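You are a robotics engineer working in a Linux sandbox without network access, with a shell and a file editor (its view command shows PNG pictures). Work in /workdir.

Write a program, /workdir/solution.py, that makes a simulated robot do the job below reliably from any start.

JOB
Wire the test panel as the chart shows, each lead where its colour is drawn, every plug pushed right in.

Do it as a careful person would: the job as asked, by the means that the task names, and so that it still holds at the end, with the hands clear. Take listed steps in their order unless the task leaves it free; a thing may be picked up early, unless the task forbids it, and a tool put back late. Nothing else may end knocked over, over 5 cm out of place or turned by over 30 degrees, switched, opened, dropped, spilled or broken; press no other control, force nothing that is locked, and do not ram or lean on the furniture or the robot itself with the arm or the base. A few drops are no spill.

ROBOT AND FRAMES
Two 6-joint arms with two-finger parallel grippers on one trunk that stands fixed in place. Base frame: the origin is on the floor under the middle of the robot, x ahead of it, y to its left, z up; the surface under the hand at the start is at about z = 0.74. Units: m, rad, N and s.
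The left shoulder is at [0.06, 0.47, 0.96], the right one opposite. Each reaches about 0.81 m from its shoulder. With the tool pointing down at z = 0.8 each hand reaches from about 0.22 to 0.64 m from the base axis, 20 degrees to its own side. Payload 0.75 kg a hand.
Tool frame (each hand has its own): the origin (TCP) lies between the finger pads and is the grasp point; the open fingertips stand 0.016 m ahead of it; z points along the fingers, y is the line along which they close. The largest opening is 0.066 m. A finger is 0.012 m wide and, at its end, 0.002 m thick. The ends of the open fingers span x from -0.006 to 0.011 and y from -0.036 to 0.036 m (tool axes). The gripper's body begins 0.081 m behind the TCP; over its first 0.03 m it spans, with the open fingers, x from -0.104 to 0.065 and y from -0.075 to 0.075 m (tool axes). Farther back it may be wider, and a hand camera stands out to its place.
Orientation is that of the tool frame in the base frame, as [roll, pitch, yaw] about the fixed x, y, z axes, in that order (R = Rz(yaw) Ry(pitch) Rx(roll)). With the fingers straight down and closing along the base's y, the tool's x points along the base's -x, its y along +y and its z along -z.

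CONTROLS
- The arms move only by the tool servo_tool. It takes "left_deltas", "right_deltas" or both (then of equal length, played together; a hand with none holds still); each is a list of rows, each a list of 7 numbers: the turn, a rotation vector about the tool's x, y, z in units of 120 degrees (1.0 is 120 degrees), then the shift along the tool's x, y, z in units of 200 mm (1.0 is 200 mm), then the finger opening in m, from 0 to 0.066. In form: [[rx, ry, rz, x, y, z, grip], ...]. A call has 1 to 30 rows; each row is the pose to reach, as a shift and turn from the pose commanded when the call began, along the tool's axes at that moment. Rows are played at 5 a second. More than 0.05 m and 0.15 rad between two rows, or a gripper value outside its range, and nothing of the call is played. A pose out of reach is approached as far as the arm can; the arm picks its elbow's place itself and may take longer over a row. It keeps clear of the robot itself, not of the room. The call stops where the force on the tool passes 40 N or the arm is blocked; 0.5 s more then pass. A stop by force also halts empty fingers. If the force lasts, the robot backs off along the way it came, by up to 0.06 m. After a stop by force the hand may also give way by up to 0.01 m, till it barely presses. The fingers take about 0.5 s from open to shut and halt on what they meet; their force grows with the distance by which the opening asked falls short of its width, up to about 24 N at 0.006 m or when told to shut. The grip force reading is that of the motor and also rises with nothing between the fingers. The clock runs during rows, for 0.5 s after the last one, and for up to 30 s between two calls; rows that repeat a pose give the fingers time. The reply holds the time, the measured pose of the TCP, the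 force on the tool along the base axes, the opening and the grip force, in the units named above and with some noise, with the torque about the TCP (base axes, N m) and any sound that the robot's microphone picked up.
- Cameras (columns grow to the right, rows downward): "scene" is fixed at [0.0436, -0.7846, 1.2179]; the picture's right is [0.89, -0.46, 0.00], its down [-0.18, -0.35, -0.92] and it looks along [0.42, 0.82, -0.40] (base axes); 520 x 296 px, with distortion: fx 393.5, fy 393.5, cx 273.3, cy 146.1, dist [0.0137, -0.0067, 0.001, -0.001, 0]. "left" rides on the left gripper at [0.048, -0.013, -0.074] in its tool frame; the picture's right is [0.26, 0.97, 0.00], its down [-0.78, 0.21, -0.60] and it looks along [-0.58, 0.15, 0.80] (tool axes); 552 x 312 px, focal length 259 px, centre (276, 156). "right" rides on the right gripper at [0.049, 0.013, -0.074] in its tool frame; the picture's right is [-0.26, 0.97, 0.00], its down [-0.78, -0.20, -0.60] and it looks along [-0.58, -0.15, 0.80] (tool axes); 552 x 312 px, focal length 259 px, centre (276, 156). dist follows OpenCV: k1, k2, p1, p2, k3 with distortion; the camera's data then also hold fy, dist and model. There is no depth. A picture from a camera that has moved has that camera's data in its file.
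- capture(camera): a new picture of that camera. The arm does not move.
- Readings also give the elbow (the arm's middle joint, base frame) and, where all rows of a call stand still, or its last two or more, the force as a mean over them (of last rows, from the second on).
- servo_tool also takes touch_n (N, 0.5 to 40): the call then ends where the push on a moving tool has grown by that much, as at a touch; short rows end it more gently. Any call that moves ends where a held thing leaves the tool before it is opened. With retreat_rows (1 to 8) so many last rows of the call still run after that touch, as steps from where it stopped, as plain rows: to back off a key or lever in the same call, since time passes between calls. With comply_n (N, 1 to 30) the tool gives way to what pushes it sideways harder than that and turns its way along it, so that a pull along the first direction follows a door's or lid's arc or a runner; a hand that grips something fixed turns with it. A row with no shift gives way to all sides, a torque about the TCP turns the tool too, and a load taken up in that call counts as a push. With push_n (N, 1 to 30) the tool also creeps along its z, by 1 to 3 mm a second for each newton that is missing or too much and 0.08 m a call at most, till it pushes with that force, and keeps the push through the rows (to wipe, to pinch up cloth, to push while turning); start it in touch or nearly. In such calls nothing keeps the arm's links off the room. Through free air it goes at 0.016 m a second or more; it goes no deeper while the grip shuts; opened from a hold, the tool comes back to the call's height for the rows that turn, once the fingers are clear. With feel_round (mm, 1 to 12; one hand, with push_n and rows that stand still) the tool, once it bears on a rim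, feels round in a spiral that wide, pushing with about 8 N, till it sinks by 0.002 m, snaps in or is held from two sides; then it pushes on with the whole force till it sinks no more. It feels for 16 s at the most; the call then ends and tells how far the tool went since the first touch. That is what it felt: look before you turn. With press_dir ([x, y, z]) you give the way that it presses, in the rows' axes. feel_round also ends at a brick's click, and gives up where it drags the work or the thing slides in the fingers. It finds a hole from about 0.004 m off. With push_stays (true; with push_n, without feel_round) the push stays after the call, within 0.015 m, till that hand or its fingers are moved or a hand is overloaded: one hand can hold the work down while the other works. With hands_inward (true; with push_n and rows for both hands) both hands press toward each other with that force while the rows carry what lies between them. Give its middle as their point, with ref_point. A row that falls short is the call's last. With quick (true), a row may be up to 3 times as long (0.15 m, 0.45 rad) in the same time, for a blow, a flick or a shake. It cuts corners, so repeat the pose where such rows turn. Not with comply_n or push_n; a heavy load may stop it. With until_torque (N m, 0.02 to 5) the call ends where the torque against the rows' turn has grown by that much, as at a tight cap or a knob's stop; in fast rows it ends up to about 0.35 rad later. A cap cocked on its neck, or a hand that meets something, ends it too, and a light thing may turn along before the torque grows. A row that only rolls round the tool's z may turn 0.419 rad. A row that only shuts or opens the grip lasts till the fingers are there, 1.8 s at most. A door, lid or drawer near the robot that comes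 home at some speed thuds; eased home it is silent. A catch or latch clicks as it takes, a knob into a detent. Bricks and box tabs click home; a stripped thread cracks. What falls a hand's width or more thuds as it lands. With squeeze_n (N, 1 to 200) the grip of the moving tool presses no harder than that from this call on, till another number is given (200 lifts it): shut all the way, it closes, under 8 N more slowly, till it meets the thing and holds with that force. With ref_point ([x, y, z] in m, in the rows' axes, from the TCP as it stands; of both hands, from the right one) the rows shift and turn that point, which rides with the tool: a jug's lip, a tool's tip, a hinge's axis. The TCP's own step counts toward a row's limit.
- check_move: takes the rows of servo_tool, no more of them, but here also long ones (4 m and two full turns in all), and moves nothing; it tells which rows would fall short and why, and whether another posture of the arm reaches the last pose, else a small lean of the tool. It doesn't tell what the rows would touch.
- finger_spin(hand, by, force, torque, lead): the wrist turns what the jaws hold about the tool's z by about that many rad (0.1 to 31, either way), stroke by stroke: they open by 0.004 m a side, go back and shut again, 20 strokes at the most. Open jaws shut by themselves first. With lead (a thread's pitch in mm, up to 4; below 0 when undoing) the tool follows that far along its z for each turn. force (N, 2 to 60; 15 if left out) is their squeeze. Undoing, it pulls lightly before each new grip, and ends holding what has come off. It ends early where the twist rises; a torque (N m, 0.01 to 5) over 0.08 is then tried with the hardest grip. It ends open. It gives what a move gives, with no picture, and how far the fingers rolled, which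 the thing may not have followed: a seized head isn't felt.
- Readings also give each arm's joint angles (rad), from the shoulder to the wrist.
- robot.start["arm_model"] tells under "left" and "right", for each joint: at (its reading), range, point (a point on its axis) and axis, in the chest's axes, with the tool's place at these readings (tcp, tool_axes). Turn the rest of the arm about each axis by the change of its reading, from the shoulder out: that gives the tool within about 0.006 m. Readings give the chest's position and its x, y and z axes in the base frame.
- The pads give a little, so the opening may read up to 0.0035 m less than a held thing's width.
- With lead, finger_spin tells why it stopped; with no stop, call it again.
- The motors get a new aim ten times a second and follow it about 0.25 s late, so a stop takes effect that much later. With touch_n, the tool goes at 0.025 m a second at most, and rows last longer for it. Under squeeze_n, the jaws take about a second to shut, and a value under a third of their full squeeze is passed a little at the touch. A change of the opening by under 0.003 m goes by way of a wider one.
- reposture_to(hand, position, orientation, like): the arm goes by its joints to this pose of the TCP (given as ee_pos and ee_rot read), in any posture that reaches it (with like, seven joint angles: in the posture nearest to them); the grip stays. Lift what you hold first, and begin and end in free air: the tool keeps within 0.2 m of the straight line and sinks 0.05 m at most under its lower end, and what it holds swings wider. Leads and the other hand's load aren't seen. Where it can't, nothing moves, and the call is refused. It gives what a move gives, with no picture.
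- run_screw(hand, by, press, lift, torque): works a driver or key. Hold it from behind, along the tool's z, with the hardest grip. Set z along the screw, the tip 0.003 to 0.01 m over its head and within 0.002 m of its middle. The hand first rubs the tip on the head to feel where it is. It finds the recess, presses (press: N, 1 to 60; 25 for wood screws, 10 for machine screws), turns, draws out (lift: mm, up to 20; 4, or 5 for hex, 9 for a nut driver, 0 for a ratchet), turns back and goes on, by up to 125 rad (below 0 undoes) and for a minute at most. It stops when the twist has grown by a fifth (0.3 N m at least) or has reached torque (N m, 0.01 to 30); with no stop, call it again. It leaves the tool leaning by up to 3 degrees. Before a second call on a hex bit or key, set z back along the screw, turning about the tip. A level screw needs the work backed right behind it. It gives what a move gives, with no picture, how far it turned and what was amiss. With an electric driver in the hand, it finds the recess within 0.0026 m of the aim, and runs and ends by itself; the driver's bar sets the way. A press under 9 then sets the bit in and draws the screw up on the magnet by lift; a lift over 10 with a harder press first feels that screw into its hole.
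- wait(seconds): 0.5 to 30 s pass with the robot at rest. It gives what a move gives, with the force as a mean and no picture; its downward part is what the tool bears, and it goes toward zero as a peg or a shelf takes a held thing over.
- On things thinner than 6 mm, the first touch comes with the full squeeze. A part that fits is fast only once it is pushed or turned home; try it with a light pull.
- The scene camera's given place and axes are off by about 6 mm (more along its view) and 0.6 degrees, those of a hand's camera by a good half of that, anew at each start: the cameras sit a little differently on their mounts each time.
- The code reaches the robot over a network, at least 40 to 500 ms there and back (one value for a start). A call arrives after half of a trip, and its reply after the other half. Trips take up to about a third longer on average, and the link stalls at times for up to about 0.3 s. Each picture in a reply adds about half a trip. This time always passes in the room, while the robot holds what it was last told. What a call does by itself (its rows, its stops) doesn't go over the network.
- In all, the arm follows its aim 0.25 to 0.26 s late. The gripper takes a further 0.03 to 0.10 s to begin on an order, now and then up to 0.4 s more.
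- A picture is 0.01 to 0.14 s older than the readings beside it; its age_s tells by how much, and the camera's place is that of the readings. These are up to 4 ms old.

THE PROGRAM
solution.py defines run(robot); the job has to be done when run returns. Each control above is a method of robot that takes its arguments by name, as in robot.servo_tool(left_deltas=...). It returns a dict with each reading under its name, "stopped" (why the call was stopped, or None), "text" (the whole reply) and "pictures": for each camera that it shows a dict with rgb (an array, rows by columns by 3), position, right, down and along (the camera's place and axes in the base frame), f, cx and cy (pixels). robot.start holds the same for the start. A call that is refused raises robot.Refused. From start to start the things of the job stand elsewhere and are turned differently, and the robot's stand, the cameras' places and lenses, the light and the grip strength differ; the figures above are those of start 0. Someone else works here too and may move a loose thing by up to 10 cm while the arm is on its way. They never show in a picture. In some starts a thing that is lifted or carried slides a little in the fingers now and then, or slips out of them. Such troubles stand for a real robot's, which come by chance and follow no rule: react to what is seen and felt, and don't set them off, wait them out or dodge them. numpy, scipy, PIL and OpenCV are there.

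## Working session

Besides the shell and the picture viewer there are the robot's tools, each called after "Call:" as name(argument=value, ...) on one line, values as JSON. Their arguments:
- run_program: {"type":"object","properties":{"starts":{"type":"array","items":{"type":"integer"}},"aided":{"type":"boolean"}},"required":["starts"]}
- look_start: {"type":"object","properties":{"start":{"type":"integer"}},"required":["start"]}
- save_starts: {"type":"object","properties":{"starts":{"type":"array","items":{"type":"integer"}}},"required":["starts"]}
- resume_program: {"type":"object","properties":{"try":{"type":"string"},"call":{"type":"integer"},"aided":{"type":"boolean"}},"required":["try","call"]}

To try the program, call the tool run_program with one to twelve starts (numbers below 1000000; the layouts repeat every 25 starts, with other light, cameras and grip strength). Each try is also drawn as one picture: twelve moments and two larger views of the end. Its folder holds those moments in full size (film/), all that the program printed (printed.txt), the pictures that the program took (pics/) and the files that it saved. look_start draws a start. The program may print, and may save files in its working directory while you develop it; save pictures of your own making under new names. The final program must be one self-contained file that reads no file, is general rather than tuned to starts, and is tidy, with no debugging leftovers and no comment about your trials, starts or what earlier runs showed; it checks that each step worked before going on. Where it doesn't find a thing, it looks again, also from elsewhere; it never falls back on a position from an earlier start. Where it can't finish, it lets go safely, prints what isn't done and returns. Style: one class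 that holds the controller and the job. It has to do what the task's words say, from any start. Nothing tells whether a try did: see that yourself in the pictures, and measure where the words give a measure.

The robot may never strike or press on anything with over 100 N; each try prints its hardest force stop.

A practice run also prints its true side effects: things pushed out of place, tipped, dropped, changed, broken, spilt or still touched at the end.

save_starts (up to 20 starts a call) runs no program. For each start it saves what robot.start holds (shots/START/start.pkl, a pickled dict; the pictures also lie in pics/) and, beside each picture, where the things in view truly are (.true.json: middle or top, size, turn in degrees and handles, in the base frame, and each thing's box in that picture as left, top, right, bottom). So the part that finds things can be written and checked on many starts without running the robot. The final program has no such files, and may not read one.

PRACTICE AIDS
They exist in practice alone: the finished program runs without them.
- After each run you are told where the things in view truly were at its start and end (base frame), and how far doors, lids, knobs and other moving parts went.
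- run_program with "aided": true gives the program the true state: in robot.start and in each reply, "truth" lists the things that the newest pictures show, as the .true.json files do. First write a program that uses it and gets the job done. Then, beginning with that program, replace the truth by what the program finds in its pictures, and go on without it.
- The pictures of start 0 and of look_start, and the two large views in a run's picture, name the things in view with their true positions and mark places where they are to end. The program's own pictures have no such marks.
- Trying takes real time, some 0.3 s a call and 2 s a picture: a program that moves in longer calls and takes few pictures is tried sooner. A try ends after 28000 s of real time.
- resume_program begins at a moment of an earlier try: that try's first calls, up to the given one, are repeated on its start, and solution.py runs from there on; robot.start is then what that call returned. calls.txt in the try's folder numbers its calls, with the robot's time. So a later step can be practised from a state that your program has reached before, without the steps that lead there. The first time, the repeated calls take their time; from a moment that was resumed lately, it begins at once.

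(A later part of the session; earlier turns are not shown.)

```bash
cd /workdir; ls; wc -l wiring.py; sed -n 1,420p wiring.py
```

```text
dev
dry.py
ed.py
hs.py
hw.py
ins.py
lg.py
mk.py
mont.py
off.py
pics
plot.py
runs
shots
sm.py
solution.py
st.py
start0
t.py
t2.py
tr.py
v
wiring.py
2151 wiring.py
"""Wires the test panel as its chart shows, using the two hand cameras."""
from itertools import islice, product
from types import SimpleNamespace

import cv2
import numpy as np
from scipy.linalg import block_diag
from scipy.optimize import least_squares
from scipy.spatial import cKDTree
from scipy.spatial.transform import Rotation

HANDS = ("left", "right")
UP = np.array([0.0, 0.0, 1.0])
JOINTS = [0, 1, 3, 4, 5, 6]
OPEN = 0.066
EASY = np.array([0, 0, 0, 0, 1, 0])
MARGINS = np.array([0.15, 0.1, 0.15, 0.15, 0.15, 0.15])

# The panel, in its own frame: x away from its front, y to the left, z = 0 on its face.
SOCKETS = np.array([[0.056 * row, 0.038 * k, 0.0]
                    for row, ks in ((1, (3, 2, 0.5, -0.5, -2, -3)),
                                    (0, (3, 2, 1, 0, -1, -2, -3)),
                                    (-1, (3, 2, 0, -2, -3))) for k in ks])
RING = 0.0075
FACE = np.array([0.088, 0.142])
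PANEL_HEIGHT = 0.042
TEXEL = 0.0005
# The space kept free for the chart behind the panel: its front at the face's level, half width, top.
CHART = (0.135, 0.19, 0.19)

# A plug, by the distance from the tip of its pin.
PIN, BARREL, PLUG = 0.0155, 0.042, 0.052
RADIUS = 0.0059
MIDDLE = (PIN + BARREL) / 2
# Points of its outline: distance from the tip, radius, angle round the axis, end (or 0), weight.
OUTLINE = np.array(
    [[s, r, side * np.pi / 2, 0, weight] for side in (-1, 1) for s, r, weight in
     [(s, RADIUS, 1.0) for s in np.linspace(PIN + 0.002, BARREL - 0.002, 8)]
     + [(s, 0.0018, 0.4) for s in (0.005, 0.009, 0.013)]
     + [(BARREL + 0.01 * s, 0.0039 - 0.0012 * s, 0.6) for s in (0.25, 0.55, 0.85)]]
    + [[s, RADIUS - 0.0002, angle, end, 1.0] for s, end in ((PIN, -1), (BARREL, 1))
       for angle in (-1.05, -0.85, -0.65, 0.65, 0.85, 1.05)]
    + [[PIN, RADIUS - 0.0002, angle, -1, 0.7] for angle in (-0.45, 0.45)]
    + [[0.0, 0.0004, angle, -1, 1.0] for angle in (-0.3, 0.3)])

# The outline of an open finger's end in the tool frame.
FINGER = np.array([[0.016, 0.0504, -0.02], [0.0091, 0.0332, 0.016],
                   [-0.0008, 0.0329, 0.0155], [-0.0133, 0.0362, -0.02]])

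# The hand's parts, each from one cross-section to another: x from, x to, y from, y to, z.
FINGER_PARTS = [((-0.001, 0.009, 0, 0.002, 0.016), (-0.025, 0.027, 0.003, 0.021, -0.045)),
                ((-0.025, 0.025, 0.004, 0.022, -0.056), (-0.02, 0.02, 0.006, 0.026, -0.08))]
BODY_PARTS = [((-0.023, 0.023, -0.075, 0.075, -0.081), (-0.023, 0.023, -0.075, 0.075, -0.103)),
              ((-0.03, 0.03, -0.025, 0.025, -0.12), (-0.03, 0.03, -0.03, 0.03, -0.22)),
              ((-0.098, -0.055, -0.026, 0.026, -0.095), (-0.105, -0.06, -0.026, 0.026, -0.125)),
              ((0.047, 0.062, -0.022, 0.022, -0.073), (0.05, 0.065, -0.022, 0.022, -0.092))]
# The place between the pads where a barrel is held, and the openings used round a plug.
PINCH = np.array([0.004, 0.0, 0.0098])
AROUND, CLEAR = 0.03, 0.022
# How far from a plug the hand first stops to look at it.
APPROACH = 0.045
# The angle in degrees between plug and fingers at which a straight cable grazes the gripper's motor.
GRAZING = 44
# The range of that angle in which a plug can be put into a socket.
USABLE = (20, 63)
# The height over the panel's face at which the hands clear the cables.
ABOVE = 0.15
# The cost of a way that is barred.
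BARRED = 20
# How far apart the rear ends of a lead's plugs may be held.
SPAN = 0.22

# How far each joint's command leads its reading: at rest, and more or less while it turns.
LEAD = np.array([0.0, -0.006, 0.0, -0.002, -0.002, 0.0, 0.002, 0.0125, 0.007, 0.004, 0.004, 0.002])
LEAD_SPREAD = np.array([0.001, 0.004, 0.003, 0.006, 0.004, 0.006, 0.001, 0.003, 0.002, 0.002, 0.002, 0.001])
# How far each joint gives way under a torque, in rad per N m.
SOFTNESS = np.array([0.006, 0.0065, 0.004, 0.008, 0.008, 0.008])
# Spread of the joint offsets, the wrist's flex and the camera's mount.
CALIBRATION = np.array([0.025, 0.008, 0.008, 0.06, 0.05, 0.05, 0.012, 0.015, 0.003]
                       + [0.004] * 3 + [0.005] * 3)


def unit(v):
    return v / np.linalg.norm(v, axis=-1, keepdims=True)


def turn(vector):
    return cv2.Rodrigues(np.asarray(vector, float))[0]


def turn_of(matrix):
    return Rotation.from_matrix(matrix).as_rotvec()


def about_z(a):
    c, s = np.cos(a), np.sin(a)
    return np.array([[c, -s, 0], [s, c, 0], [0, 0, 1]])


def about_y(a):
    c, s = np.cos(a), np.sin(a)
    return np.array([[c, 0, s], [0, 1, 0], [-s, 0, c]])


def leaning(azimuth, tilt, camera_up=False):
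    """Tool axes with the fingers tilted from straight down toward an azimuth (degrees)."""
    axes = about_z(np.radians(azimuth)) @ about_y(np.pi - np.radians(tilt))
    return axes @ about_z(np.pi) if camera_up else axes


def sample(image, uv):
    """Bilinear samples of an image at an array of pixel places."""
    flat = np.asarray(uv, np.float32).reshape(-1, 2)
    count = len(flat)
    flat = np.pad(flat, ((0, -count % 256), (0, 0))).reshape(-1, 256, 2)
    out = cv2.remap(image, flat, None, cv2.INTER_LINEAR, borderMode=cv2.BORDER_REPLICATE)
    return out.reshape((-1,) + image.shape[2:])[:count].reshape(uv.shape[:-1] + image.shape[2:])


def skin(parts):
    """Points about a centimetre apart on the surface of parts of the hand."""
    points = []
    for first, last in np.array(parts):
        levels = int(abs(last[4] - first[4]) / 0.011) + 2
        for level, (x0, x1, y0, y1, z) in enumerate(np.linspace(first, last, levels)):
            xs, ys = (np.linspace(a, b, int((b - a) / 0.012) + 2) for a, b in ((x0, x1), (y0, y1)))
            points += [(x, y, z) for x in xs for y in ys
                       if level == 0 or x in (xs[0], xs[-1]) or y in (ys[0], ys[-1])]
    return np.array(points)


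class Trouble(Exception):
    """A step did not work out."""


class Wiring:
    def __init__(self, robot):
        self.robot = robot
        self.reply = robot.start
        self.arms = {hand: self.describe_arm(hand) for hand in HANDS}
        self.panel = None
        self.chart = None
        self.texture = None
        self.marks = None
        self.leads = []
        self.seated = {}
        self.snaps = 0
        self.stops = 0
        self.random = np.random.default_rng(0)
        self.skins = skin(FINGER_PARTS), skin(BODY_PARTS)

    def mark(self, name):
        """Hook for development."""

    def note(self, *words, **things):
        """Hook for development."""

    # ------------------------------------------------------------------ arm model

    def describe_arm(self, hand):
        start = self.robot.start
        model = start["arm_model"][hand]
        points = np.array(model["point"])
        upper = points[3] - points[1]
        arm = SimpleNamespace(
            name=hand, side=-model["axis"][0][2], limits=np.array(model["range"])[JOINTS].T,
            shoulder=points[1] + np.round(start["chest position"], 3),
            upper=np.linalg.norm(upper), fore=np.linalg.norm(points[5] - points[3]),
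            hand=np.linalg.norm(model["tcp"] - points[5]),
            bend=np.arctan2(np.cross(UP, upper) @ model["axis"][1], upper[2]) - model["at"][1],
            calibration=np.zeros(len(CALIBRATION)), spread=np.diag(CALIBRATION ** 2),
            lead=LEAD.copy(), lead_spread=np.diag(LEAD_SPREAD ** 2), drift=np.zeros(6), grip=OPEN,
            white=np.ones(3, np.float32), held=None, colour=None)
        position, axes = self.reading(arm)
        picture = start["pictures"][hand]
        arm.mount = (axes.T @ (picture["position"] - position), axes.T @ self.camera_axes(picture))
        arm.q = np.array(model["at"])[JOINTS]
        arm.command = (position, axes)
        return arm

    def reading(self, arm):
        return (np.array(self.reply[arm.name + "_ee_pos"]),
                Rotation.from_euler("xyz", self.reply[arm.name + "_ee_rot"]).as_matrix())

    @staticmethod
    def camera_axes(picture):
        u, _, v = np.linalg.svd(np.array([picture[k] for k in ("right", "down", "along")]).T)
        return u @ v

    @staticmethod
    def links(arm, q):
        """Elbow, wrist and TCP, and the axes of the forearm, the wrist and the tool."""
        waist = about_z(-arm.side * q[0])
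        fore = waist @ about_y(q[1] + q[2])
        wrist = fore @ about_z(-arm.side * q[3])
        tool = wrist @ about_y(q[4]) @ about_z(-arm.side * q[5])
        elbow = arm.shoulder + arm.upper * (waist @ about_y(q[1] + arm.bend))[:, 2]
        centre = elbow + arm.fore * fore[:, 2]
        return elbow, centre, centre + arm.hand * tool[:, 2], fore, wrist, tool

    def forward(self, arm, q):
        links = self.links(arm, q)
        return links[2], links[5]

    @staticmethod
    def inverse(arm, position, axes):
        """The joint angles of both wrist postures for a pose; none if it is too far."""
        reach = position - arm.hand * axes[:, 2] - arm.shoulder
        cosine = (reach @ reach - arm.upper ** 2 - arm.fore ** 2) / (2 * arm.upper * arm.fore)
        if abs(cosine) > 1:
            return []
        fold = np.arccos(cosine)
        waist = np.arctan2(reach[1], reach[0])
        lift = (np.arctan2(np.hypot(reach[0], reach[1]), reach[2])
                - np.arctan2(arm.fore * np.sin(fold), arm.upper + arm.fore * cosine))
        w = (about_z(waist) @ about_y(lift + fold)).T @ axes
        return [np.array([-arm.side * waist, lift - arm.bend, fold + arm.bend,
                          -arm.side * np.arctan2(f * w[1, 2], f * w[0, 2]),
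                          f * np.arccos(np.clip(w[2, 2], -1, 1)),
                          -arm.side * np.arctan2(f * w[2, 1], -f * w[2, 0])]) for f in (1, -1)]

    def joint_error(self, arm, q, calibration):
        """True minus read joint angles: offsets, and the wrist's flex under the hand's weight."""
        _, _, _, fore, wrist, tool = self.links(arm, q)
        torque = np.cross(0.08 * tool[:, 2] - 0.01 * tool[:, 0], -8.3 * UP)
        load = np.array([-arm.side * fore[:, 2], wrist[:, 1], -arm.side * tool[:, 2]]) @ torque
        return calibration[:6] + np.r_[0, 0, 0, calibration[6:9] * load]

    def tool_at(self, arm, q, calibration=None):
        calibration = arm.calibration if calibration is None else calibration
        return self.forward(arm, q + self.joint_error(arm, q, calibration))

    @staticmethod
    def camera_mount(arm, calibration=None):
        calibration = arm.calibration if calibration is None else calibration
        return arm.mount[0] + calibration[9:12], turn(calibration[12:]) @ arm.mount[1]

    def camera_at(self, arm, q, calibration=None):
        position, axes = self.tool_at(arm, q, calibration)
        offset, mounting = self.camera_mount(arm, calibration)
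        return position + axes @ offset, axes @ mounting

    def tool(self, arm):
        """Where the tool truly is, as far as the model and the last picture tell."""
        position, axes = self.tool_at(arm, arm.q)
        return position + arm.drift[:3], turn(arm.drift[3:]) @ axes

    def postures(self, arm, position, axes, margin=0.1):
        """Joint readings at which the tool truly has this pose."""
        found = []
        for true in self.inverse(arm, position - arm.drift[:3], turn(-arm.drift[3:]) @ axes):
            q = true - self.joint_error(arm, true, arm.calibration)
            q = true - self.joint_error(arm, q, arm.calibration)
            if (q > arm.limits[0] + margin).all() and (q < arm.limits[1] - margin).all() \
                    and q[2] > 0.45:
                found.append(q)
        return found

    def posture(self, arm, position, axes, near=None, margin=0.03):
        near = arm.q if near is None else near
        found = self.postures(arm, position, axes, margin)
        if not found:
            raise Trouble(f"the {arm.name} arm cannot reach {np.round(position, 3)}")
        return min(found, key=lambda q: np.abs(q - near).sum())

    # --------------------------------------------------------------------- motion

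    def call(self, name, **arguments):
        try:
            reply = getattr(self.robot, name)(**arguments)
        except self.robot.Refused as refusal:
            raise Trouble(f"the robot refused a step: {refusal}") from refusal
        self.snaps += ("snap" in str(reply.get("heard"))) - ("pop" in str(reply.get("heard")))
        if name != "capture":
            self.reply = reply
            for arm in self.arms.values():
                coarse = np.array(reply[arm.name + "_joint angles"])[JOINTS]
                arm.q = self.joints_of(arm, *self.reading(arm), coarse)
        return reply

    def joints_of(self, arm, position, axes, near, within=0.1):
        found = [q for q in self.inverse(arm, position, axes) if np.abs(q - near).max() < within]
        return found[0] if found else near

    def other(self, arm):
        return next(other for other in self.arms.values() if other is not arm)

    def play(self, poses, **options):
        """Commands lists of poses, given by hand, in one call."""
        arms = [self.arms[hand] for hand in poses]
        for arm in arms:
            position, axes = arm.command
            options[arm.name + "_deltas"] = [
                [float(v) for v in np.r_[turn_of(axes.T @ r) / np.radians(120),
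                                         axes.T @ (p - position) / 0.2, arm.grip]]
                for p, r in poses[arm.name]]
        reply = self.call("servo_tool", **options)
        for arm in arms:
            arm.command = poses[arm.name][-1]
        if reply["stopped"]:
            self.stops += 1
            for arm in self.arms.values():
                arm.command = self.reading(arm)
            raise Trouble("an arm was stopped")
        if any("out of reach" in key for key in reply):
            for arm in arms:
                self.settle(arm)
            raise Trouble("an arm did not get to its goal")

    def settle(self, arm):
        """Commands an arm afresh to stay where it is, after a call that ended part way."""
        position, axes = arm.command = self.forward(arm, arm.q + arm.lead[:6])
        self.call("reposture_to", hand=arm.name, position=position.tolist(), like=self.reply[arm.name + "_joint angles"],
                  orientation=Rotation.from_matrix(axes).as_euler("xyz").tolist())

    def aims(self, arm, path, push):
        """Joint commands that lead a path by the friction and by a push downward, and the last senses."""
        sense, moved_to, aims = np.zeros(6), arm.q, [self.joints_of(arm, *arm.command, arm.q, 1.0)]
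        for q in path:
            moving = np.abs(q - moved_to) > 8e-4
            sense, moved_to = np.where(moving, np.sign(q - moved_to), sense), np.where(moving, q, moved_to)
            aims.append(q + arm.lead[:6] + sense * arm.lead[6:])
            if push:
                aims[-1] -= push * SOFTNESS * self.jacobian(arm, q, PINCH)[2]
        return np.array(aims), sense

    def rows_needed(self, arm, first, last, speed):
        for count in range(1, 200):
            part = [self.forward(arm, q) for q in np.linspace(first, last, count + 1)]
            if all(np.linalg.norm(a[0] - b[0]) < min(0.045, speed / 5 + 0.012)
                   and np.trace(a[1].T @ b[1]) > 1 + 2 * np.cos(0.14) for a, b in zip(part, part[1:])):
                break
        return count

    def follow(self, paths, speed=0.2, hold=0, push=None):
        """Moves through equally many joint readings for each hand given, and learns from free moves."""
        arms = [self.arms[hand] for hand in paths]
        starts = [arm.q for arm in arms]
        aims, senses = zip(*(self.aims(arm, paths[arm.name], push) for arm in arms))
        rows = []
        for first, last in zip(np.stack(aims, axis=1), np.stack(aims, axis=1)[1:]):
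            count = max(self.rows_needed(arm, a, b, speed) for arm, a, b in zip(arms, first, last))
            rows += list(np.linspace(first, last, count + 1)[1:])
        rows += [rows[-1]] * hold
        for part in np.array_split(rows, (len(rows) + 27) // 28):
            self.play({arm.name: [self.forward(arm, q) for q in part[:, k]] for k, arm in enumerate(arms)})
        if push is None:
            for arm, aim, sense, start in zip(arms, aims, senses, starts):
                self.learn_lead(arm, aim[-1] - arm.q, sense, np.abs(arm.q - start))

    def jacobian(self, arm, q, point=np.zeros(3)):
        """How a point of the tool shifts and the tool turns with each joint."""
        position, axes = self.forward(arm, q)
        poses = [self.forward(arm, q + change) for change in 1e-5 * np.eye(6)]
        return np.array([np.r_[p - position + (r - axes) @ point, turn_of(r @ axes.T)] for p, r in poses]).T / 1e-5

    def learn_lead(self, arm, lead, sense, way):
        """Updates how far the commands must lead the joints from where a free move ended."""
        arm.lead_spread[:6, :6] += np.diag(LEAD_SPREAD[:6] ** 2) * min(0.01 + way.max(), 0.5)
        inverse = np.linalg.pinv(self.jacobian(arm, arm.q), 0.01)
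        noise = inverse @ np.diag([0.0003] * 3 + [0.004] * 3) ** 2 @ inverse.T
        noise += np.diag(np.where((sense != 0) & (way > 0.0015), 0.001 + min(0.02 * way.max(), 0.004), 0.02) ** 2)
        model = np.c_[np.eye(6), np.diag(sense)]
        gain = arm.lead_spread @ model.T @ np.linalg.inv(model @ arm.lead_spread @ model.T + noise)
        arm.lead = arm.lead + gain @ np.clip(lead - model @ arm.lead, -0.02, 0.02)
        arm.lead_spread = arm.lead_spread - gain @ model @ arm.lead_spread

    def line(self, arm, position, axes=None, speed=0.12, **options):
        """Moves the tool along a straight line."""
        here, now = self.tool(arm)
        twist = turn_of(now.T @ (now if axes is None else axes))
        count = int(max(np.linalg.norm(position - here) * 5 / speed,
                        np.linalg.norm(twist) / 0.1)) + 1
        path = [arm.q]
        for share in np.arange(1, count + 1) / count:
            path.append(self.posture(arm, here + share * (position - here),
                                     now @ turn(share * twist), path[-1]))
        self.follow({arm.name: path[1:]}, speed, **options)

    def swing(self, arm, q):
        """Moves by the joints, easing out at the end."""
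        arm.drift = np.zeros(6)
        ease = min(0.5, 0.04 / max(np.abs(q - arm.q).max(), 1e-6))
        self.follow({arm.name: [q + (arm.q - q) * ease, q]})

    def set_grip(self, arm, opening, **options):
        arm.grip = opening
        self.play({arm.name: [arm.command]}, **options)
        return self.reply[arm.name + "_width"]

    # -------------------------------------------------------------------- cameras

    def look(self, arm):
        """Takes a picture, placed as well as the arm's model and the panel in it allow."""
        picture = self.call("capture", camera=arm.name)["pictures"][arm.name]
        axes = self.camera_axes(picture) @ arm.mount[1].T
        arm.q = self.joints_of(arm, picture["position"] - axes @ arm.mount[0], axes, arm.q)
        rgb = np.ascontiguousarray(picture["rgb"], dtype=np.float32)
        view = SimpleNamespace(arm=arm, q=arm.q, rgb=rgb, grey=rgb.mean(axis=2), f=picture["f"],
                               centre=np.array([picture["cx"], picture["cy"]]) - 0.5, fixed=False,
                               opening=self.reply[arm.name + "_width"], misfit=None)
        view.smooth = cv2.GaussianBlur(rgb, (0, 0), 0.7)
        view.fingers = self.finger_mask(view).astype(np.float32)
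        view.position, view.axes = self.camera_at(arm, arm.q)
        if self.texture is not None and (self.fix_on_panel(view) or self.follow_panel(view)
                                         or self.fix_by_few(view)):
            offset, mounting = self.camera_mount(arm)
            axes, model = view.axes @ mounting.T, self.tool_at(arm, arm.q)
            arm.drift = np.r_[view.position - axes @ offset - model[0], turn_of(axes @ model[1].T)]
            view.fixed = True
        return view

    @staticmethod
    def project(view, points, shift=None):
        position, axes = view.position, view.axes
        if shift is not None:
            position, axes = position + shift[:3], turn(shift[3:]) @ axes
        local = (points - position) @ axes
        return local[..., :2] / np.maximum(local[..., 2:], 1e-3) * view.f + view.centre
```

```bash
cd /workdir; sed -n 420,860p wiring.py
```

```text
    @staticmethod
    def rays(view, uv):
        flat = (np.asarray(uv, float) - view.centre) / view.f
        return np.concatenate([flat, np.ones_like(flat[..., :1])], axis=-1) @ view.axes.T

    def on_level(self, view, uv, height):
        """Where the rays of pixels meet a level plane, and their depths there."""
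        rays = self.rays(view, uv)
        depth = (height - view.position[2]) / np.minimum(rays[..., 2], -1e-3)
        return view.position + rays * depth[..., None], depth

    @staticmethod
    def inside(view, uv, margin=0):
        return ((uv >= margin) & (uv <= np.array(view.grey.shape[::-1]) - 1 - margin)).all(axis=-1)

    def hand_view(self, view):
        """The same picture with its camera placed in the tool frame."""
        local = SimpleNamespace(**vars(view))
        local.position, local.axes = self.camera_mount(view.arm)
        return local

    def finger_mask(self, view):
        """The pixels that the fingers may cover."""
        mask = np.zeros(view.grey.shape, np.uint8)
        local = self.hand_view(view)
        body = np.array([[0.011, 0.0, 0.018], [-0.003, 0.0, 0.018], [0.018, 0.019, -0.02],
                         [-0.016, 0.0, -0.02], [0.018, 0.0, -0.02], [-0.022, 0.0, -0.05]])
        base = np.array([[x, y, z] for x in (-0.02, 0.021) for y, z in
                         ((0.0, -0.03), (0.024, -0.028), (0.04, -0.04), (0.04, -0.06), (0.0, -0.06))])
        for side in (-1, 1):
            for part in (body, base):
                uv = self.project(local, (part + [0, view.opening / 2, 0]) * [1, side, 1])
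                cv2.fillConvexPoly(mask, cv2.convexHull(np.round(uv).astype(np.int32)), 1)
        return mask > 0

    # ---------------------------------------------------------------------- panel

    def on_panel(self, points, panel=None):
        panel = self.panel if panel is None else panel
        return points @ about_z(panel[3]).T + panel[:3]

    def floor(self, point):
        """The height of the panel's face or of the mat under a point."""
        local = (point - self.panel[:3]) @ about_z(self.panel[3])
        return self.panel[2] - (0 if (np.abs(local[:2]) < FACE).all() else PANEL_HEIGHT)

    def find_rings(self, view):
        """Centres and long diameters of dark ellipses on a light ground."""
        grey = cv2.resize(view.grey, None, fx=2, fy=2, interpolation=cv2.INTER_CUBIC)
        shade = grey / (cv2.morphologyEx(grey, cv2.MORPH_CLOSE, np.ones((75, 75), np.uint8)) + 5)
        rings = []
        for level in (0.6, 0.45, 0.75):
            outlines, tree = cv2.findContours((shade < level).astype(np.uint8),
                                              cv2.RETR_CCOMP, cv2.CHAIN_APPROX_NONE)
            for outline, links in zip(outlines, tree[0] if outlines else []):
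                if links[3] >= 0 or len(outline) < 24:
                    continue
                (u, v), (short, long), _ = cv2.fitEllipse(outline)
                ring = np.array([u / 2 - 0.25, v / 2 - 0.25, long / 2])
                if 6 < short and long < min(100, 3.5 * short) \
                        and abs(cv2.contourArea(outline) / (np.pi * short * long / 4) - 1) < 0.035 \
                        and all(np.linalg.norm(ring[:2] - other[:2]) > 3 for other in rings):
                    rings.append(ring)
        return np.array(rings).reshape(-1, 3)

    @staticmethod
    def match_layout(flat, pixels, slack, tolerance):
        """Matches spots to the sockets: their numbers, their pixels and the mapping, or None.

        flat holds the spots as complex numbers, roughly to the panel's scale and turn.
        """
        layout = SOCKETS @ [1, 1j, 0]
        pairs = np.array([(a, b) for a in range(len(layout)) for b in range(len(layout))
                          if 0 < abs(layout[a] - layout[b]) < 0.08])
        guesses = {}
        for i, j in zip(*np.triu_indices(len(flat), 1)):
            factor = (flat[j] - flat[i]) / (layout[pairs[:, 1]] - layout[pairs[:, 0]])
            likely = (np.abs(np.log(np.abs(factor))) < slack) & (np.abs(np.angle(factor)) < 0.9)
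            for k, a in zip(factor[likely], pairs[likely, 0]):
                gaps = np.abs((flat[i] + k * (layout - layout[a]))[:, None] - flat)
                hits = np.where(gaps.min(axis=1) < 0.011 * abs(k))[0]
                if len(hits) >= 6:
                    guesses[tuple(hits), tuple(gaps.argmin(axis=1)[hits])] = len(hits)
        fits = []
        for numbers, which in sorted(guesses, key=guesses.get)[-40:]:
            mapping = cv2.findHomography(SOCKETS[list(numbers), :2], pixels[list(which)])[0]
            if mapping is not None:
                uv = cv2.perspectiveTransform(SOCKETS[None, :, :2], mapping)[0]
                gaps = np.linalg.norm(uv[:, None] - pixels, axis=2)
                hits = np.where(gaps.min(axis=1) < tolerance)[0]
                if len(set(gaps.argmin(axis=1)[hits])) == len(hits):
                    fits.append((hits, pixels[gaps.argmin(axis=1)[hits]], uv))
        fits.sort(key=lambda fit: -len(fit[0]))
        if not fits or len(fits[0][0]) < 7:
            return None
        numbers, places, uv = fits[0]
        if any(len(other[0]) == len(numbers) and np.abs(other[2] - uv)[numbers].max() > 10
               for other in fits[1:]):
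            return None
        return fits[0]

    def match_rings(self, view):
        """Tells which sockets a picture shows: their numbers and their pixels."""
        rings = self.find_rings(view)
        rays = self.rays(view, rings[:, :2])
        level = view.position[2] + rays[:, 2] * 2 * RING * view.f / rings[:, 2]
        pixels = rings[(rays[:, 2] < -0.2) & (np.abs(level - 0.8) < 0.09), :2]
        match = self.match_layout(self.on_level(view, pixels, 0.8)[0] @ [1, 1j, 0], pixels, 0.3, 1.5)
        return match and match[:2]

    def finger_outline(self, views):
        """Pixels on the edges of the open fingers' ends, each with the edge that it lies on."""
        light = np.percentile([view.grey for view in views], 80, axis=0).astype(np.float32)
        light = cv2.GaussianBlur(np.minimum(light, 170), (0, 0), 0.7)
        local = self.hand_view(views[0])
        edges = [(FINGER[a] * [1, side, 1], FINGER[a + 1] * [1, side, 1], side)
                 for side in (-1, 1) for a in range(3)]
        shares = (np.linspace(0.45, 0.92, 8), np.linspace(0.25, 0.75, 5), np.linspace(0.08, 0.55, 8))
        points = np.array([a + s * (b - a) for k, (a, b, _) in enumerate(edges) for s in shares[k % 3]])
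        along = np.array([self.project(local, b) - self.project(local, a)
                          for k, (a, b, _) in enumerate(edges) for _ in shares[k % 3]])
        normals = unit(along[:, ::-1] * [1, -1]) * -np.sign(points[:, 1:2])
        grid = np.arange(-0.012, 0.0121, 0.001)
        shifts = np.array(np.meshgrid(grid, grid[6:-6], grid)).reshape(3, -1).T
        uv = self.project(local, points - shifts[:, None])
        contrast = (sample(light, uv + 2 * normals) - sample(light, uv - 2 * normals)).mean(axis=1)
        uv = uv[contrast.argmax()]
        steps = np.arange(-5, 5.01, 0.25)
        slope = np.gradient(sample(light, uv[:, None] + steps[:, None] * normals[:, None]), axis=1)
        weights = np.maximum(slope - 0.5 * slope.max(axis=1, keepdims=True), 0) + 1e-9
        places = uv + normals * (weights @ steps / weights.sum(axis=1))[:, None]
        return points, normals, places

    def calibrate(self, views):
        """Fits the panel's place and both arms' errors to the sockets and fingers seen."""
        outlines = {hand: self.finger_outline([v for v in views if v.arm.name == hand])
                    for hand in HANDS}
        size = len(CALIBRATION)

        def residuals(x):
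            out = []
            for k, hand in enumerate(HANDS):
                arm, calibration = self.arms[hand], x[4 + k * size:4 + (k + 1) * size]
                for view in views:
                    if view.arm is arm and view.rings:
                        view.position, view.axes = self.camera_at(arm, view.q, calibration)
                        uv = self.project(view, self.on_panel(SOCKETS[view.rings[0]], x[:4]))
                        out.append((uv - view.rings[1]).ravel() * 3 / np.sqrt(len(uv)))
                points, normals, places = outlines[hand]
                local = self.hand_view(next(v for v in views if v.arm is arm))
                local.position, local.axes = self.camera_mount(arm, calibration)
                out.append(((self.project(local, points) - places) * normals).sum(axis=1) * 0.7)
                out.append(calibration / CALIBRATION)
            return np.concatenate(out)

        fit = least_squares(residuals, np.r_[self.panel, np.zeros(2 * size)], loss="soft_l1",
                            x_scale=np.r_[[0.01] * 4, CALIBRATION, CALIBRATION], max_nfev=30)
        self.note("calibrated", fit.x[:4], np.sqrt(np.mean(fit.fun ** 2)), np.abs(fit.fun).max())
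        if np.sqrt(np.mean(fit.fun ** 2)) > 0.8:
            raise Trouble("the pictures of the panel do not agree")
        self.panel = fit.x[:4]
        for k, hand in enumerate(HANDS):
            part = slice(4 + k * size, 4 + (k + 1) * size)
            self.arms[hand].calibration = fit.x[part].copy()
            self.arms[hand].spread = 4 * np.linalg.inv(fit.jac[:, part].T @ fit.jac[:, part])
        for view in views:
            view.position, view.axes = self.camera_at(view.arm, view.q)
            if view.rings:
                self.place_view(view, self.on_panel(SOCKETS[view.rings[0]]), view.rings[1],
                                np.diag([0.002] * 3 + [0.01] * 3) ** 2)

    def place_view(self, view, points, uv, spread, start=None):
        """Shifts a picture's camera so that known points fall on their pixels."""
        shift, prior = np.zeros(6) if start is None else start, np.linalg.inv(spread)
        for softness in (4.0, 2.0, 1.0, 0.5, 0.4, 0.4):
            base = self.project(view, points, shift)
            jacobian = np.stack([(self.project(view, points, shift + d) - base).ravel() / 1e-5
                                 for d in np.eye(6) * 1e-5], axis=1)
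            gaps = np.linalg.norm(uv - base, axis=1)
            weights = np.repeat(1 / (1 + (gaps / softness) ** 2) ** 2, 2) / (0.6 * softness) ** 2
            information = jacobian.T * weights @ jacobian + prior
            shift += np.linalg.solve(information,
                                     jacobian.T * weights @ (uv - base).ravel() - prior @ shift)
        view.position, view.axes = view.position + shift[:3], turn(shift[3:]) @ view.axes
        return shift, np.linalg.inv(information), gaps < 0.9

    def face_points(self):
        x, y = np.meshgrid(*(np.arange(-half, half, TEXEL) for half in FACE), indexing="ij")
        return np.stack([x, y, np.zeros_like(x)], axis=-1)

    def learn_texture(self, views):
        """Joins the pictures to a flat map of the panel's print, and picks marks on it."""
        points = self.on_panel(self.face_points())
        layers, weights = [], []
        for view in views:
            uv = self.project(view, points)
            flat = sample(view.grey, uv)
            free = cv2.erode((self.inside(view, uv) & (sample(
                self.finger_mask(view).astype(np.float32), uv) == 0)).astype(np.uint8), np.ones((9, 9)))
            paper = cv2.GaussianBlur(cv2.morphologyEx(flat, cv2.MORPH_CLOSE, np.ones((41, 41))), (0, 0), 6)
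            layers.append(flat / (paper + 1))
            sight = view.position - points
            weights.append(free * (sight[..., 2] / np.linalg.norm(sight, axis=2) ** 3) ** 2)
        layers, weights = np.array(layers), np.array(weights)
        order = layers.argsort(axis=0)
        share = np.take_along_axis(weights, order, 0).cumsum(axis=0)
        median = np.take_along_axis(np.take_along_axis(layers, order, 0),
                                    (share >= share[-1] / 2).argmax(axis=0)[None], 0)
        weights = weights * np.exp(-((layers - median) / 0.25) ** 2)
        total = weights.sum(axis=0)
        self.texture = np.where(total > 0, (layers * weights).sum(axis=0) / (total + 1e-12),
                                1).astype(np.float32)
        usable = cv2.erode((total > 0).astype(np.uint8), np.ones((37, 37)), borderValue=0)
        for socket in SOCKETS:
            cv2.circle(usable, tuple(int(v) for v in ((socket[:2] + FACE) / TEXEL)[::-1]), 24, 0, -1)
        corners = cv2.goodFeaturesToTrack(cv2.GaussianBlur(self.texture, (0, 0), 1.5), 70, 0.04, 20,
                                          mask=usable, blockSize=17)[:, 0, ::-1]
        self.marks = np.vstack([SOCKETS, np.c_[corners * TEXEL - FACE, np.zeros(len(corners))]])

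    def match_marks(self, view, reach):
        """Finds the panel's marks within some pixels of where they are expected."""
        height, width = view.grey.shape
        corners = np.array([[0, 0], [0.05, 0], [0.05, 0.05], [0, 0.05]])
        centre = np.clip(((self.on_level(view, [width / 2, height / 8], self.panel[2])[0]
                           - self.panel[:3]) @ about_z(self.panel[3]))[:2], -FACE, FACE)
        local = (self.on_panel(np.c_[corners + centre, np.zeros(4)]) - view.position) @ view.axes
        plane = np.c_[(local[1] - local[0]) / 0.05, (local[3] - local[0]) / 0.05, local[0]]
        plane = plane @ [[0, TEXEL, -FACE[0] - centre[0]], [TEXEL, 0, -FACE[1] - centre[1]], [0, 0, 1]]
        lens = np.array([[3 * view.f, 0, 3 * view.centre[0] + 1], [0, 3 * view.f, 3 * view.centre[1] + 1],
                         [0, 0, 1]])
        drawn = cv2.warpPerspective(self.texture, lens @ plane, (3 * width, 3 * height), borderValue=1)
        drawn = cv2.GaussianBlur(cv2.resize(drawn, (width, height), interpolation=cv2.INTER_AREA), (0, 0), 0.8)
        grey = cv2.GaussianBlur(view.grey, (0, 0), 0.6)
        covered = self.finger_mask(view)
        points, places = [], []
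        for number, point in enumerate(self.on_panel(self.marks)):
            sight = view.position - point
            depth = -sight @ view.axes[:, 2]
            if number in self.seated or depth < 0.04 or sight[2] < 0.2 * np.linalg.norm(sight):
                continue
            uv = self.project(view, point)
            box = self.project(view, point + 0.009 * np.array([[1, 0, 0], [0, 1, 0], [0.7, 0.7, 0], [0.7, -0.7, 0]]))
            a, b = np.clip(np.abs(box - uv).max(axis=0), 5, 26).astype(int)
            u, v = np.round(uv).astype(int)
            if not (a < u < width - a - 1 and b < v < height - b - 1) \
                    or covered[v - b:v + b + 1, u - a:u + a + 1].mean() > 0.1:
                continue
            left, top = max(u - a - reach, 0), max(v - b - reach, 0)
            score = cv2.matchTemplate(grey[top:v + b + reach + 1, left:u + a + reach + 1],
                                      drawn[v - b:v + b + 1, u - a:u + a + 1], cv2.TM_CCOEFF_NORMED)
            _, best, _, (i, j) = cv2.minMaxLoc(score)
            if best > 0.72 and 0 < i < score.shape[1] - 1 and 0 < j < score.shape[0] - 1:
                patch = score[j - 1:j + 2, i - 1:i + 2]
                slope = np.array([patch[1, 2] - patch[1, 0], patch[2, 1] - patch[0, 1]]) / 2
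                cross = (patch[2, 2] + patch[0, 0] - patch[0, 2] - patch[2, 0]) / 4
                bend = np.array([[patch[1, 2] + patch[1, 0] - 2 * best, cross],
                                 [cross, patch[2, 1] + patch[0, 1] - 2 * best]]) - 1e-4 * np.eye(2)
                fine = np.clip(-np.linalg.solve(bend, slope), -1, 1)
                points.append(point)
                places.append(uv + [left + i + a - u, top + j + b - v] + fine)
        return np.array(points).reshape(-1, 3), np.array(places).reshape(-1, 2)

    def fix_on_panel(self, view):
        """Places a picture by the panel's print, and lets the arm's model learn from it."""
        arm = view.arm
        guess = (view.position, view.axes)
        columns = []
        for change in np.diag(CALIBRATION * 1e-3):
            position, axes = self.camera_at(arm, view.q, arm.calibration + change)
            columns.append(np.r_[position - guess[0], turn_of(axes @ guess[1].T)] / change.max())
        jacobian = np.array(columns).T
        spread = jacobian @ arm.spread @ jacobian.T + np.diag([0.0015] * 3 + [0.007] * 3) ** 2
        points, uv = next(filter(None, (self.agreeing_marks(view, reach, 4 * spread) for reach in (14, 32))), ([], []))
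        start = np.r_[view.position - guess[0], turn_of(view.axes @ guess[1].T)]
        view.position, view.axes = guess
        if not len(points):
            return False
        shift, remaining, good = self.place_view(view, points, uv, spread, start)
        if good.sum() < max(3, 0.6 * len(good)):
            view.position, view.axes = guess
            return False
        gain = arm.spread @ jacobian.T @ np.linalg.inv(spread)
        trust = min(1, 12 / (shift @ np.linalg.solve(spread, shift)))
        arm.calibration = arm.calibration + 0.5 * trust * gain @ shift
        arm.spread = arm.spread - 0.3 * trust * gain @ (spread - remaining) @ gain.T
        self.note("fix", arm.name, good.sum(), len(points), 1000 * shift[:3], np.degrees(shift[3:]),
                  np.sqrt(np.mean((self.project(view, points) - uv) ** 2)))
        return True

    def agreeing_marks(self, view, reach, spread):
        """Turns a picture's camera onto the marks found within a reach; gives those that agree, or None."""
        guess = (view.position, view.axes)
        points, uv = self.match_marks(view, reach)
        gaps = uv - self.project(view, points)
        votes = np.linalg.norm(gaps[:, None] - gaps, axis=2) < 4
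        if len(points) >= 4 and votes.sum(axis=1).max() >= 4:
            agreed = votes[votes.sum(axis=1).argmax()]
            ray = unit(self.rays(view, uv[agreed])).mean(axis=0)
            view.axes = turn(np.cross(ray, unit(points[agreed] - view.position).mean(axis=0))) @ view.axes
            self.place_view(view, points, uv, spread)
            points, uv = self.match_marks(view, 4)
            if len(points) >= 4:
                self.place_view(view, points, uv, spread)
                good = np.linalg.norm(self.project(view, points) - uv, axis=1) < 1.2
                if good.sum() >= max(4, 0.55 * len(good)):
                    return points[good], uv[good]
        view.position, view.axes = guess
        return None

    def fix_by_few(self, view):
        """Places a picture as the last one was, corrected by whatever marks it shows."""
        position, axes = self.tool(view.arm)
        offset, mounting = self.camera_mount(view.arm)
        view.position, view.axes = guess = position + axes @ offset, axes @ mounting
        points, uv = self.match_marks(view, 9)
        if len(points) >= 2:
            good = self.place_view(view, points, uv, np.diag([0.001] * 3 + [0.004] * 3) ** 2)[2]
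            self.note("few", view.arm.name, good.sum(), len(good), 1000 * (view.position - guess[0]))
            if good.sum() >= max(2, 0.6 * len(good)):
                return True
        view.position, view.axes = guess
        return False

    def follow_panel(self, view):
        """Searches a picture for the panel, if it should show it well; tells if it has found it moved."""
        marks = self.on_panel(self.marks)
        if (~self.hidden(view, marks + 0.001 * UP) & (unit(view.position - marks)[:, 2] > 0.3)).sum() < 12:
            return False
        cell, old, guess = 4 * TEXEL, self.panel, (view.position, view.axes)
        x, y = np.meshgrid(*(np.arange(-half - 0.14, half + 0.14, cell / 2) for half in FACE), indexing="ij")
        points = self.on_panel(np.stack([x, y, 0 * x], axis=-1))
        seen = ~self.hidden(view, points + 0.001 * UP) & (unit(view.position - points)[..., 2] > 0.25)
        flat = sample(view.grey, self.project(view, points))
        flat /= cv2.morphologyEx(flat, cv2.MORPH_CLOSE, np.ones((21, 21))) + 20

        def detail(image, scale):
            image = cv2.resize(image, None, fx=scale, fy=scale, interpolation=cv2.INTER_AREA)
            return cv2.GaussianBlur(image, (0, 0), 1) - cv2.GaussianBlur(image, (0, 0), 4)

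        flat = detail(flat, 0.5) * cv2.erode(cv2.resize(seen.astype(np.float32), None, fx=0.5, fy=0.5), np.ones((5, 5)))
        pattern, guesses = np.pad(detail(self.texture, 0.25), 20), []
        for yaw in range(-30, 31, 2):
            spin = cv2.getRotationMatrix2D((np.array(pattern.shape[::-1]) - 1) / 2, yaw, 1)
            score = cv2.matchTemplate(flat, cv2.warpAffine(pattern, spin, pattern.shape[::-1]), cv2.TM_CCORR)
            shift = (np.unravel_index(score.argmax(), score.shape) - (np.array(score.shape) - 1) / 2) * cell
            guesses.append((score.max(), np.r_[self.on_panel(np.r_[shift, 0]), old[3] + np.radians(yaw)]))
        found = []
        for _, self.panel in sorted(guesses, key=lambda guess: -guess[0])[:3]:
            match = self.agreeing_marks(view, 14, np.diag([0.004] * 3 + [0.03] * 3) ** 2)
            view.position, view.axes = guess
            if match and len(match[0]) >= 9:
                found.append(((match[0] - self.panel[:3]) @ about_z(self.panel[3]), match[1]))
        self.panel = old
        if found:
            local, uv = max(found, key=lambda match: len(match[0]))
            self.panel = old + np.insert(least_squares(lambda x: (self.project(
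                view, self.on_panel(local, old + np.insert(x, 2, 0))) - uv).ravel(), np.zeros(3)).x, 2, 0)
            self.note("PANEL MOVED", self.panel - old, len(uv))
            if self.fix_on_panel(view):
                return True
        self.panel = old
        return False

    def park(self, arm):
        q = self.posture(arm, np.array([0.3, 0.38 * arm.side, 1.0]), leaning(0, 0), EASY)
        if self.texture is None:
            self.swing(arm, q)
        else:
            self.travel({arm.name: q})

    def look_from(self, arm, position, axes):
        """Takes a picture from a pose, or from the nearest one toward the shoulder in reach."""
        inward = unit((arm.shoulder - position) * [1, 1, 0])
        while not self.postures(arm, position, axes) and position @ inward < arm.shoulder @ inward:
            position = position + 0.01 * inward
        self.swing(arm, self.posture(arm, position, axes, EASY))
        return self.look(arm)

    def survey(self):
        """Finds the panel, calibrates both arms on it and maps its print."""
        views, self.texture = [], None

        def glance(arm, position, axes):
            view = self.look_from(arm, position, axes)
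            view.rings = self.match_rings(view)
            views.append(view)
            self.note("glance", arm.name, view.rings and view.rings[0])
            return view

        left, right = self.arms["left"], self.arms["right"]
        self.park(right)
        for x, y in ((0.36, 0.05), (0.40, 0.12), (0.32, -0.03), (0.30, 0.15), (0.26, 0.05)):
            view = glance(left, np.array([x, y, 0.98]), leaning(-45, 0))
            if view.rings:
                break
        else:
            raise Trouble("the panel was not found")
        numbers, uv = view.rings
        self.panel = least_squares(
            lambda x: (self.project(view, self.on_panel(SOCKETS[numbers], x)) - uv).ravel(),
            np.r_[self.on_level(view, uv, 0.8)[0].mean(axis=0), 0]).x
        for arm in (left, right):
            for azimuth, tilt, up, offset in ((10, 15, False, (-0.12, 0.02, 0.14)),
                                              (45, 5, False, (-0.06, 0.07, 0.14)),
                                              (75, 15, False, (-0.02, 0.12, 0.13)),
                                              (100, 20, True, (-0.01, 0.0, 0.16)),
                                              (90, 45, True, (0.01, 0.07, 0.15))):
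                glance(arm, self.panel[:3] + np.array(offset) * [1, arm.side, 1],
                       leaning(-arm.side * azimuth, tilt, up))
            self.park(arm)
        self.calibrate(views)
        self.chart = self.panel
        self.learn_white(views)
        self.learn_texture([view for view in views if view.rings])

    # ---------------------------------------------------------------------- chart

    def learn_white(self, views):
        """Takes each camera's colour cast from the panel's white face."""
        points = self.on_panel(self.face_points()[::8, ::8])
        for arm in self.arms.values():
            pixels = []
            for view in views:
                if view.arm is arm:
                    uv = self.project(view, points)
                    pixels.append(sample(view.rgb, uv)[self.inside(view, uv)])
            pixels = np.vstack(pixels)
            pixels = pixels[(pixels.min(axis=1) > 130) & (pixels.max(axis=1) < 245)]
            arm.white = np.median(pixels / pixels.mean(axis=1, keepdims=True), axis=0).astype(np.float32)

    def chart_dots(self, view):
        """The colours drawn on the chart's sockets, for those that a picture shows."""
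        tint = view.smooth / view.arm.white
        strong = (np.ptp(tint, axis=2) > 0.2 * tint.max(axis=2) + 10).astype(np.uint8)
        strong = cv2.morphologyEx(strong, cv2.MORPH_OPEN, cv2.getStructuringElement(cv2.MORPH_ELLIPSE, (7, 7)))
        _, _, stats, pixels = cv2.connectedComponentsWithStats(strong)
        pixels = pixels[(stats[:, 2:4].max(axis=1) < 26) & (stats[:, 4] > 0.6 * stats[:, 2] * stats[:, 3])]
        board = about_z(self.panel[3]) @ about_y(-1.1)
        rays = self.rays(view, pixels) @ board
        behind = (self.on_panel(np.array([FACE[0] + 0.05, 0, 0])) - view.position) @ board[:, 2]
```

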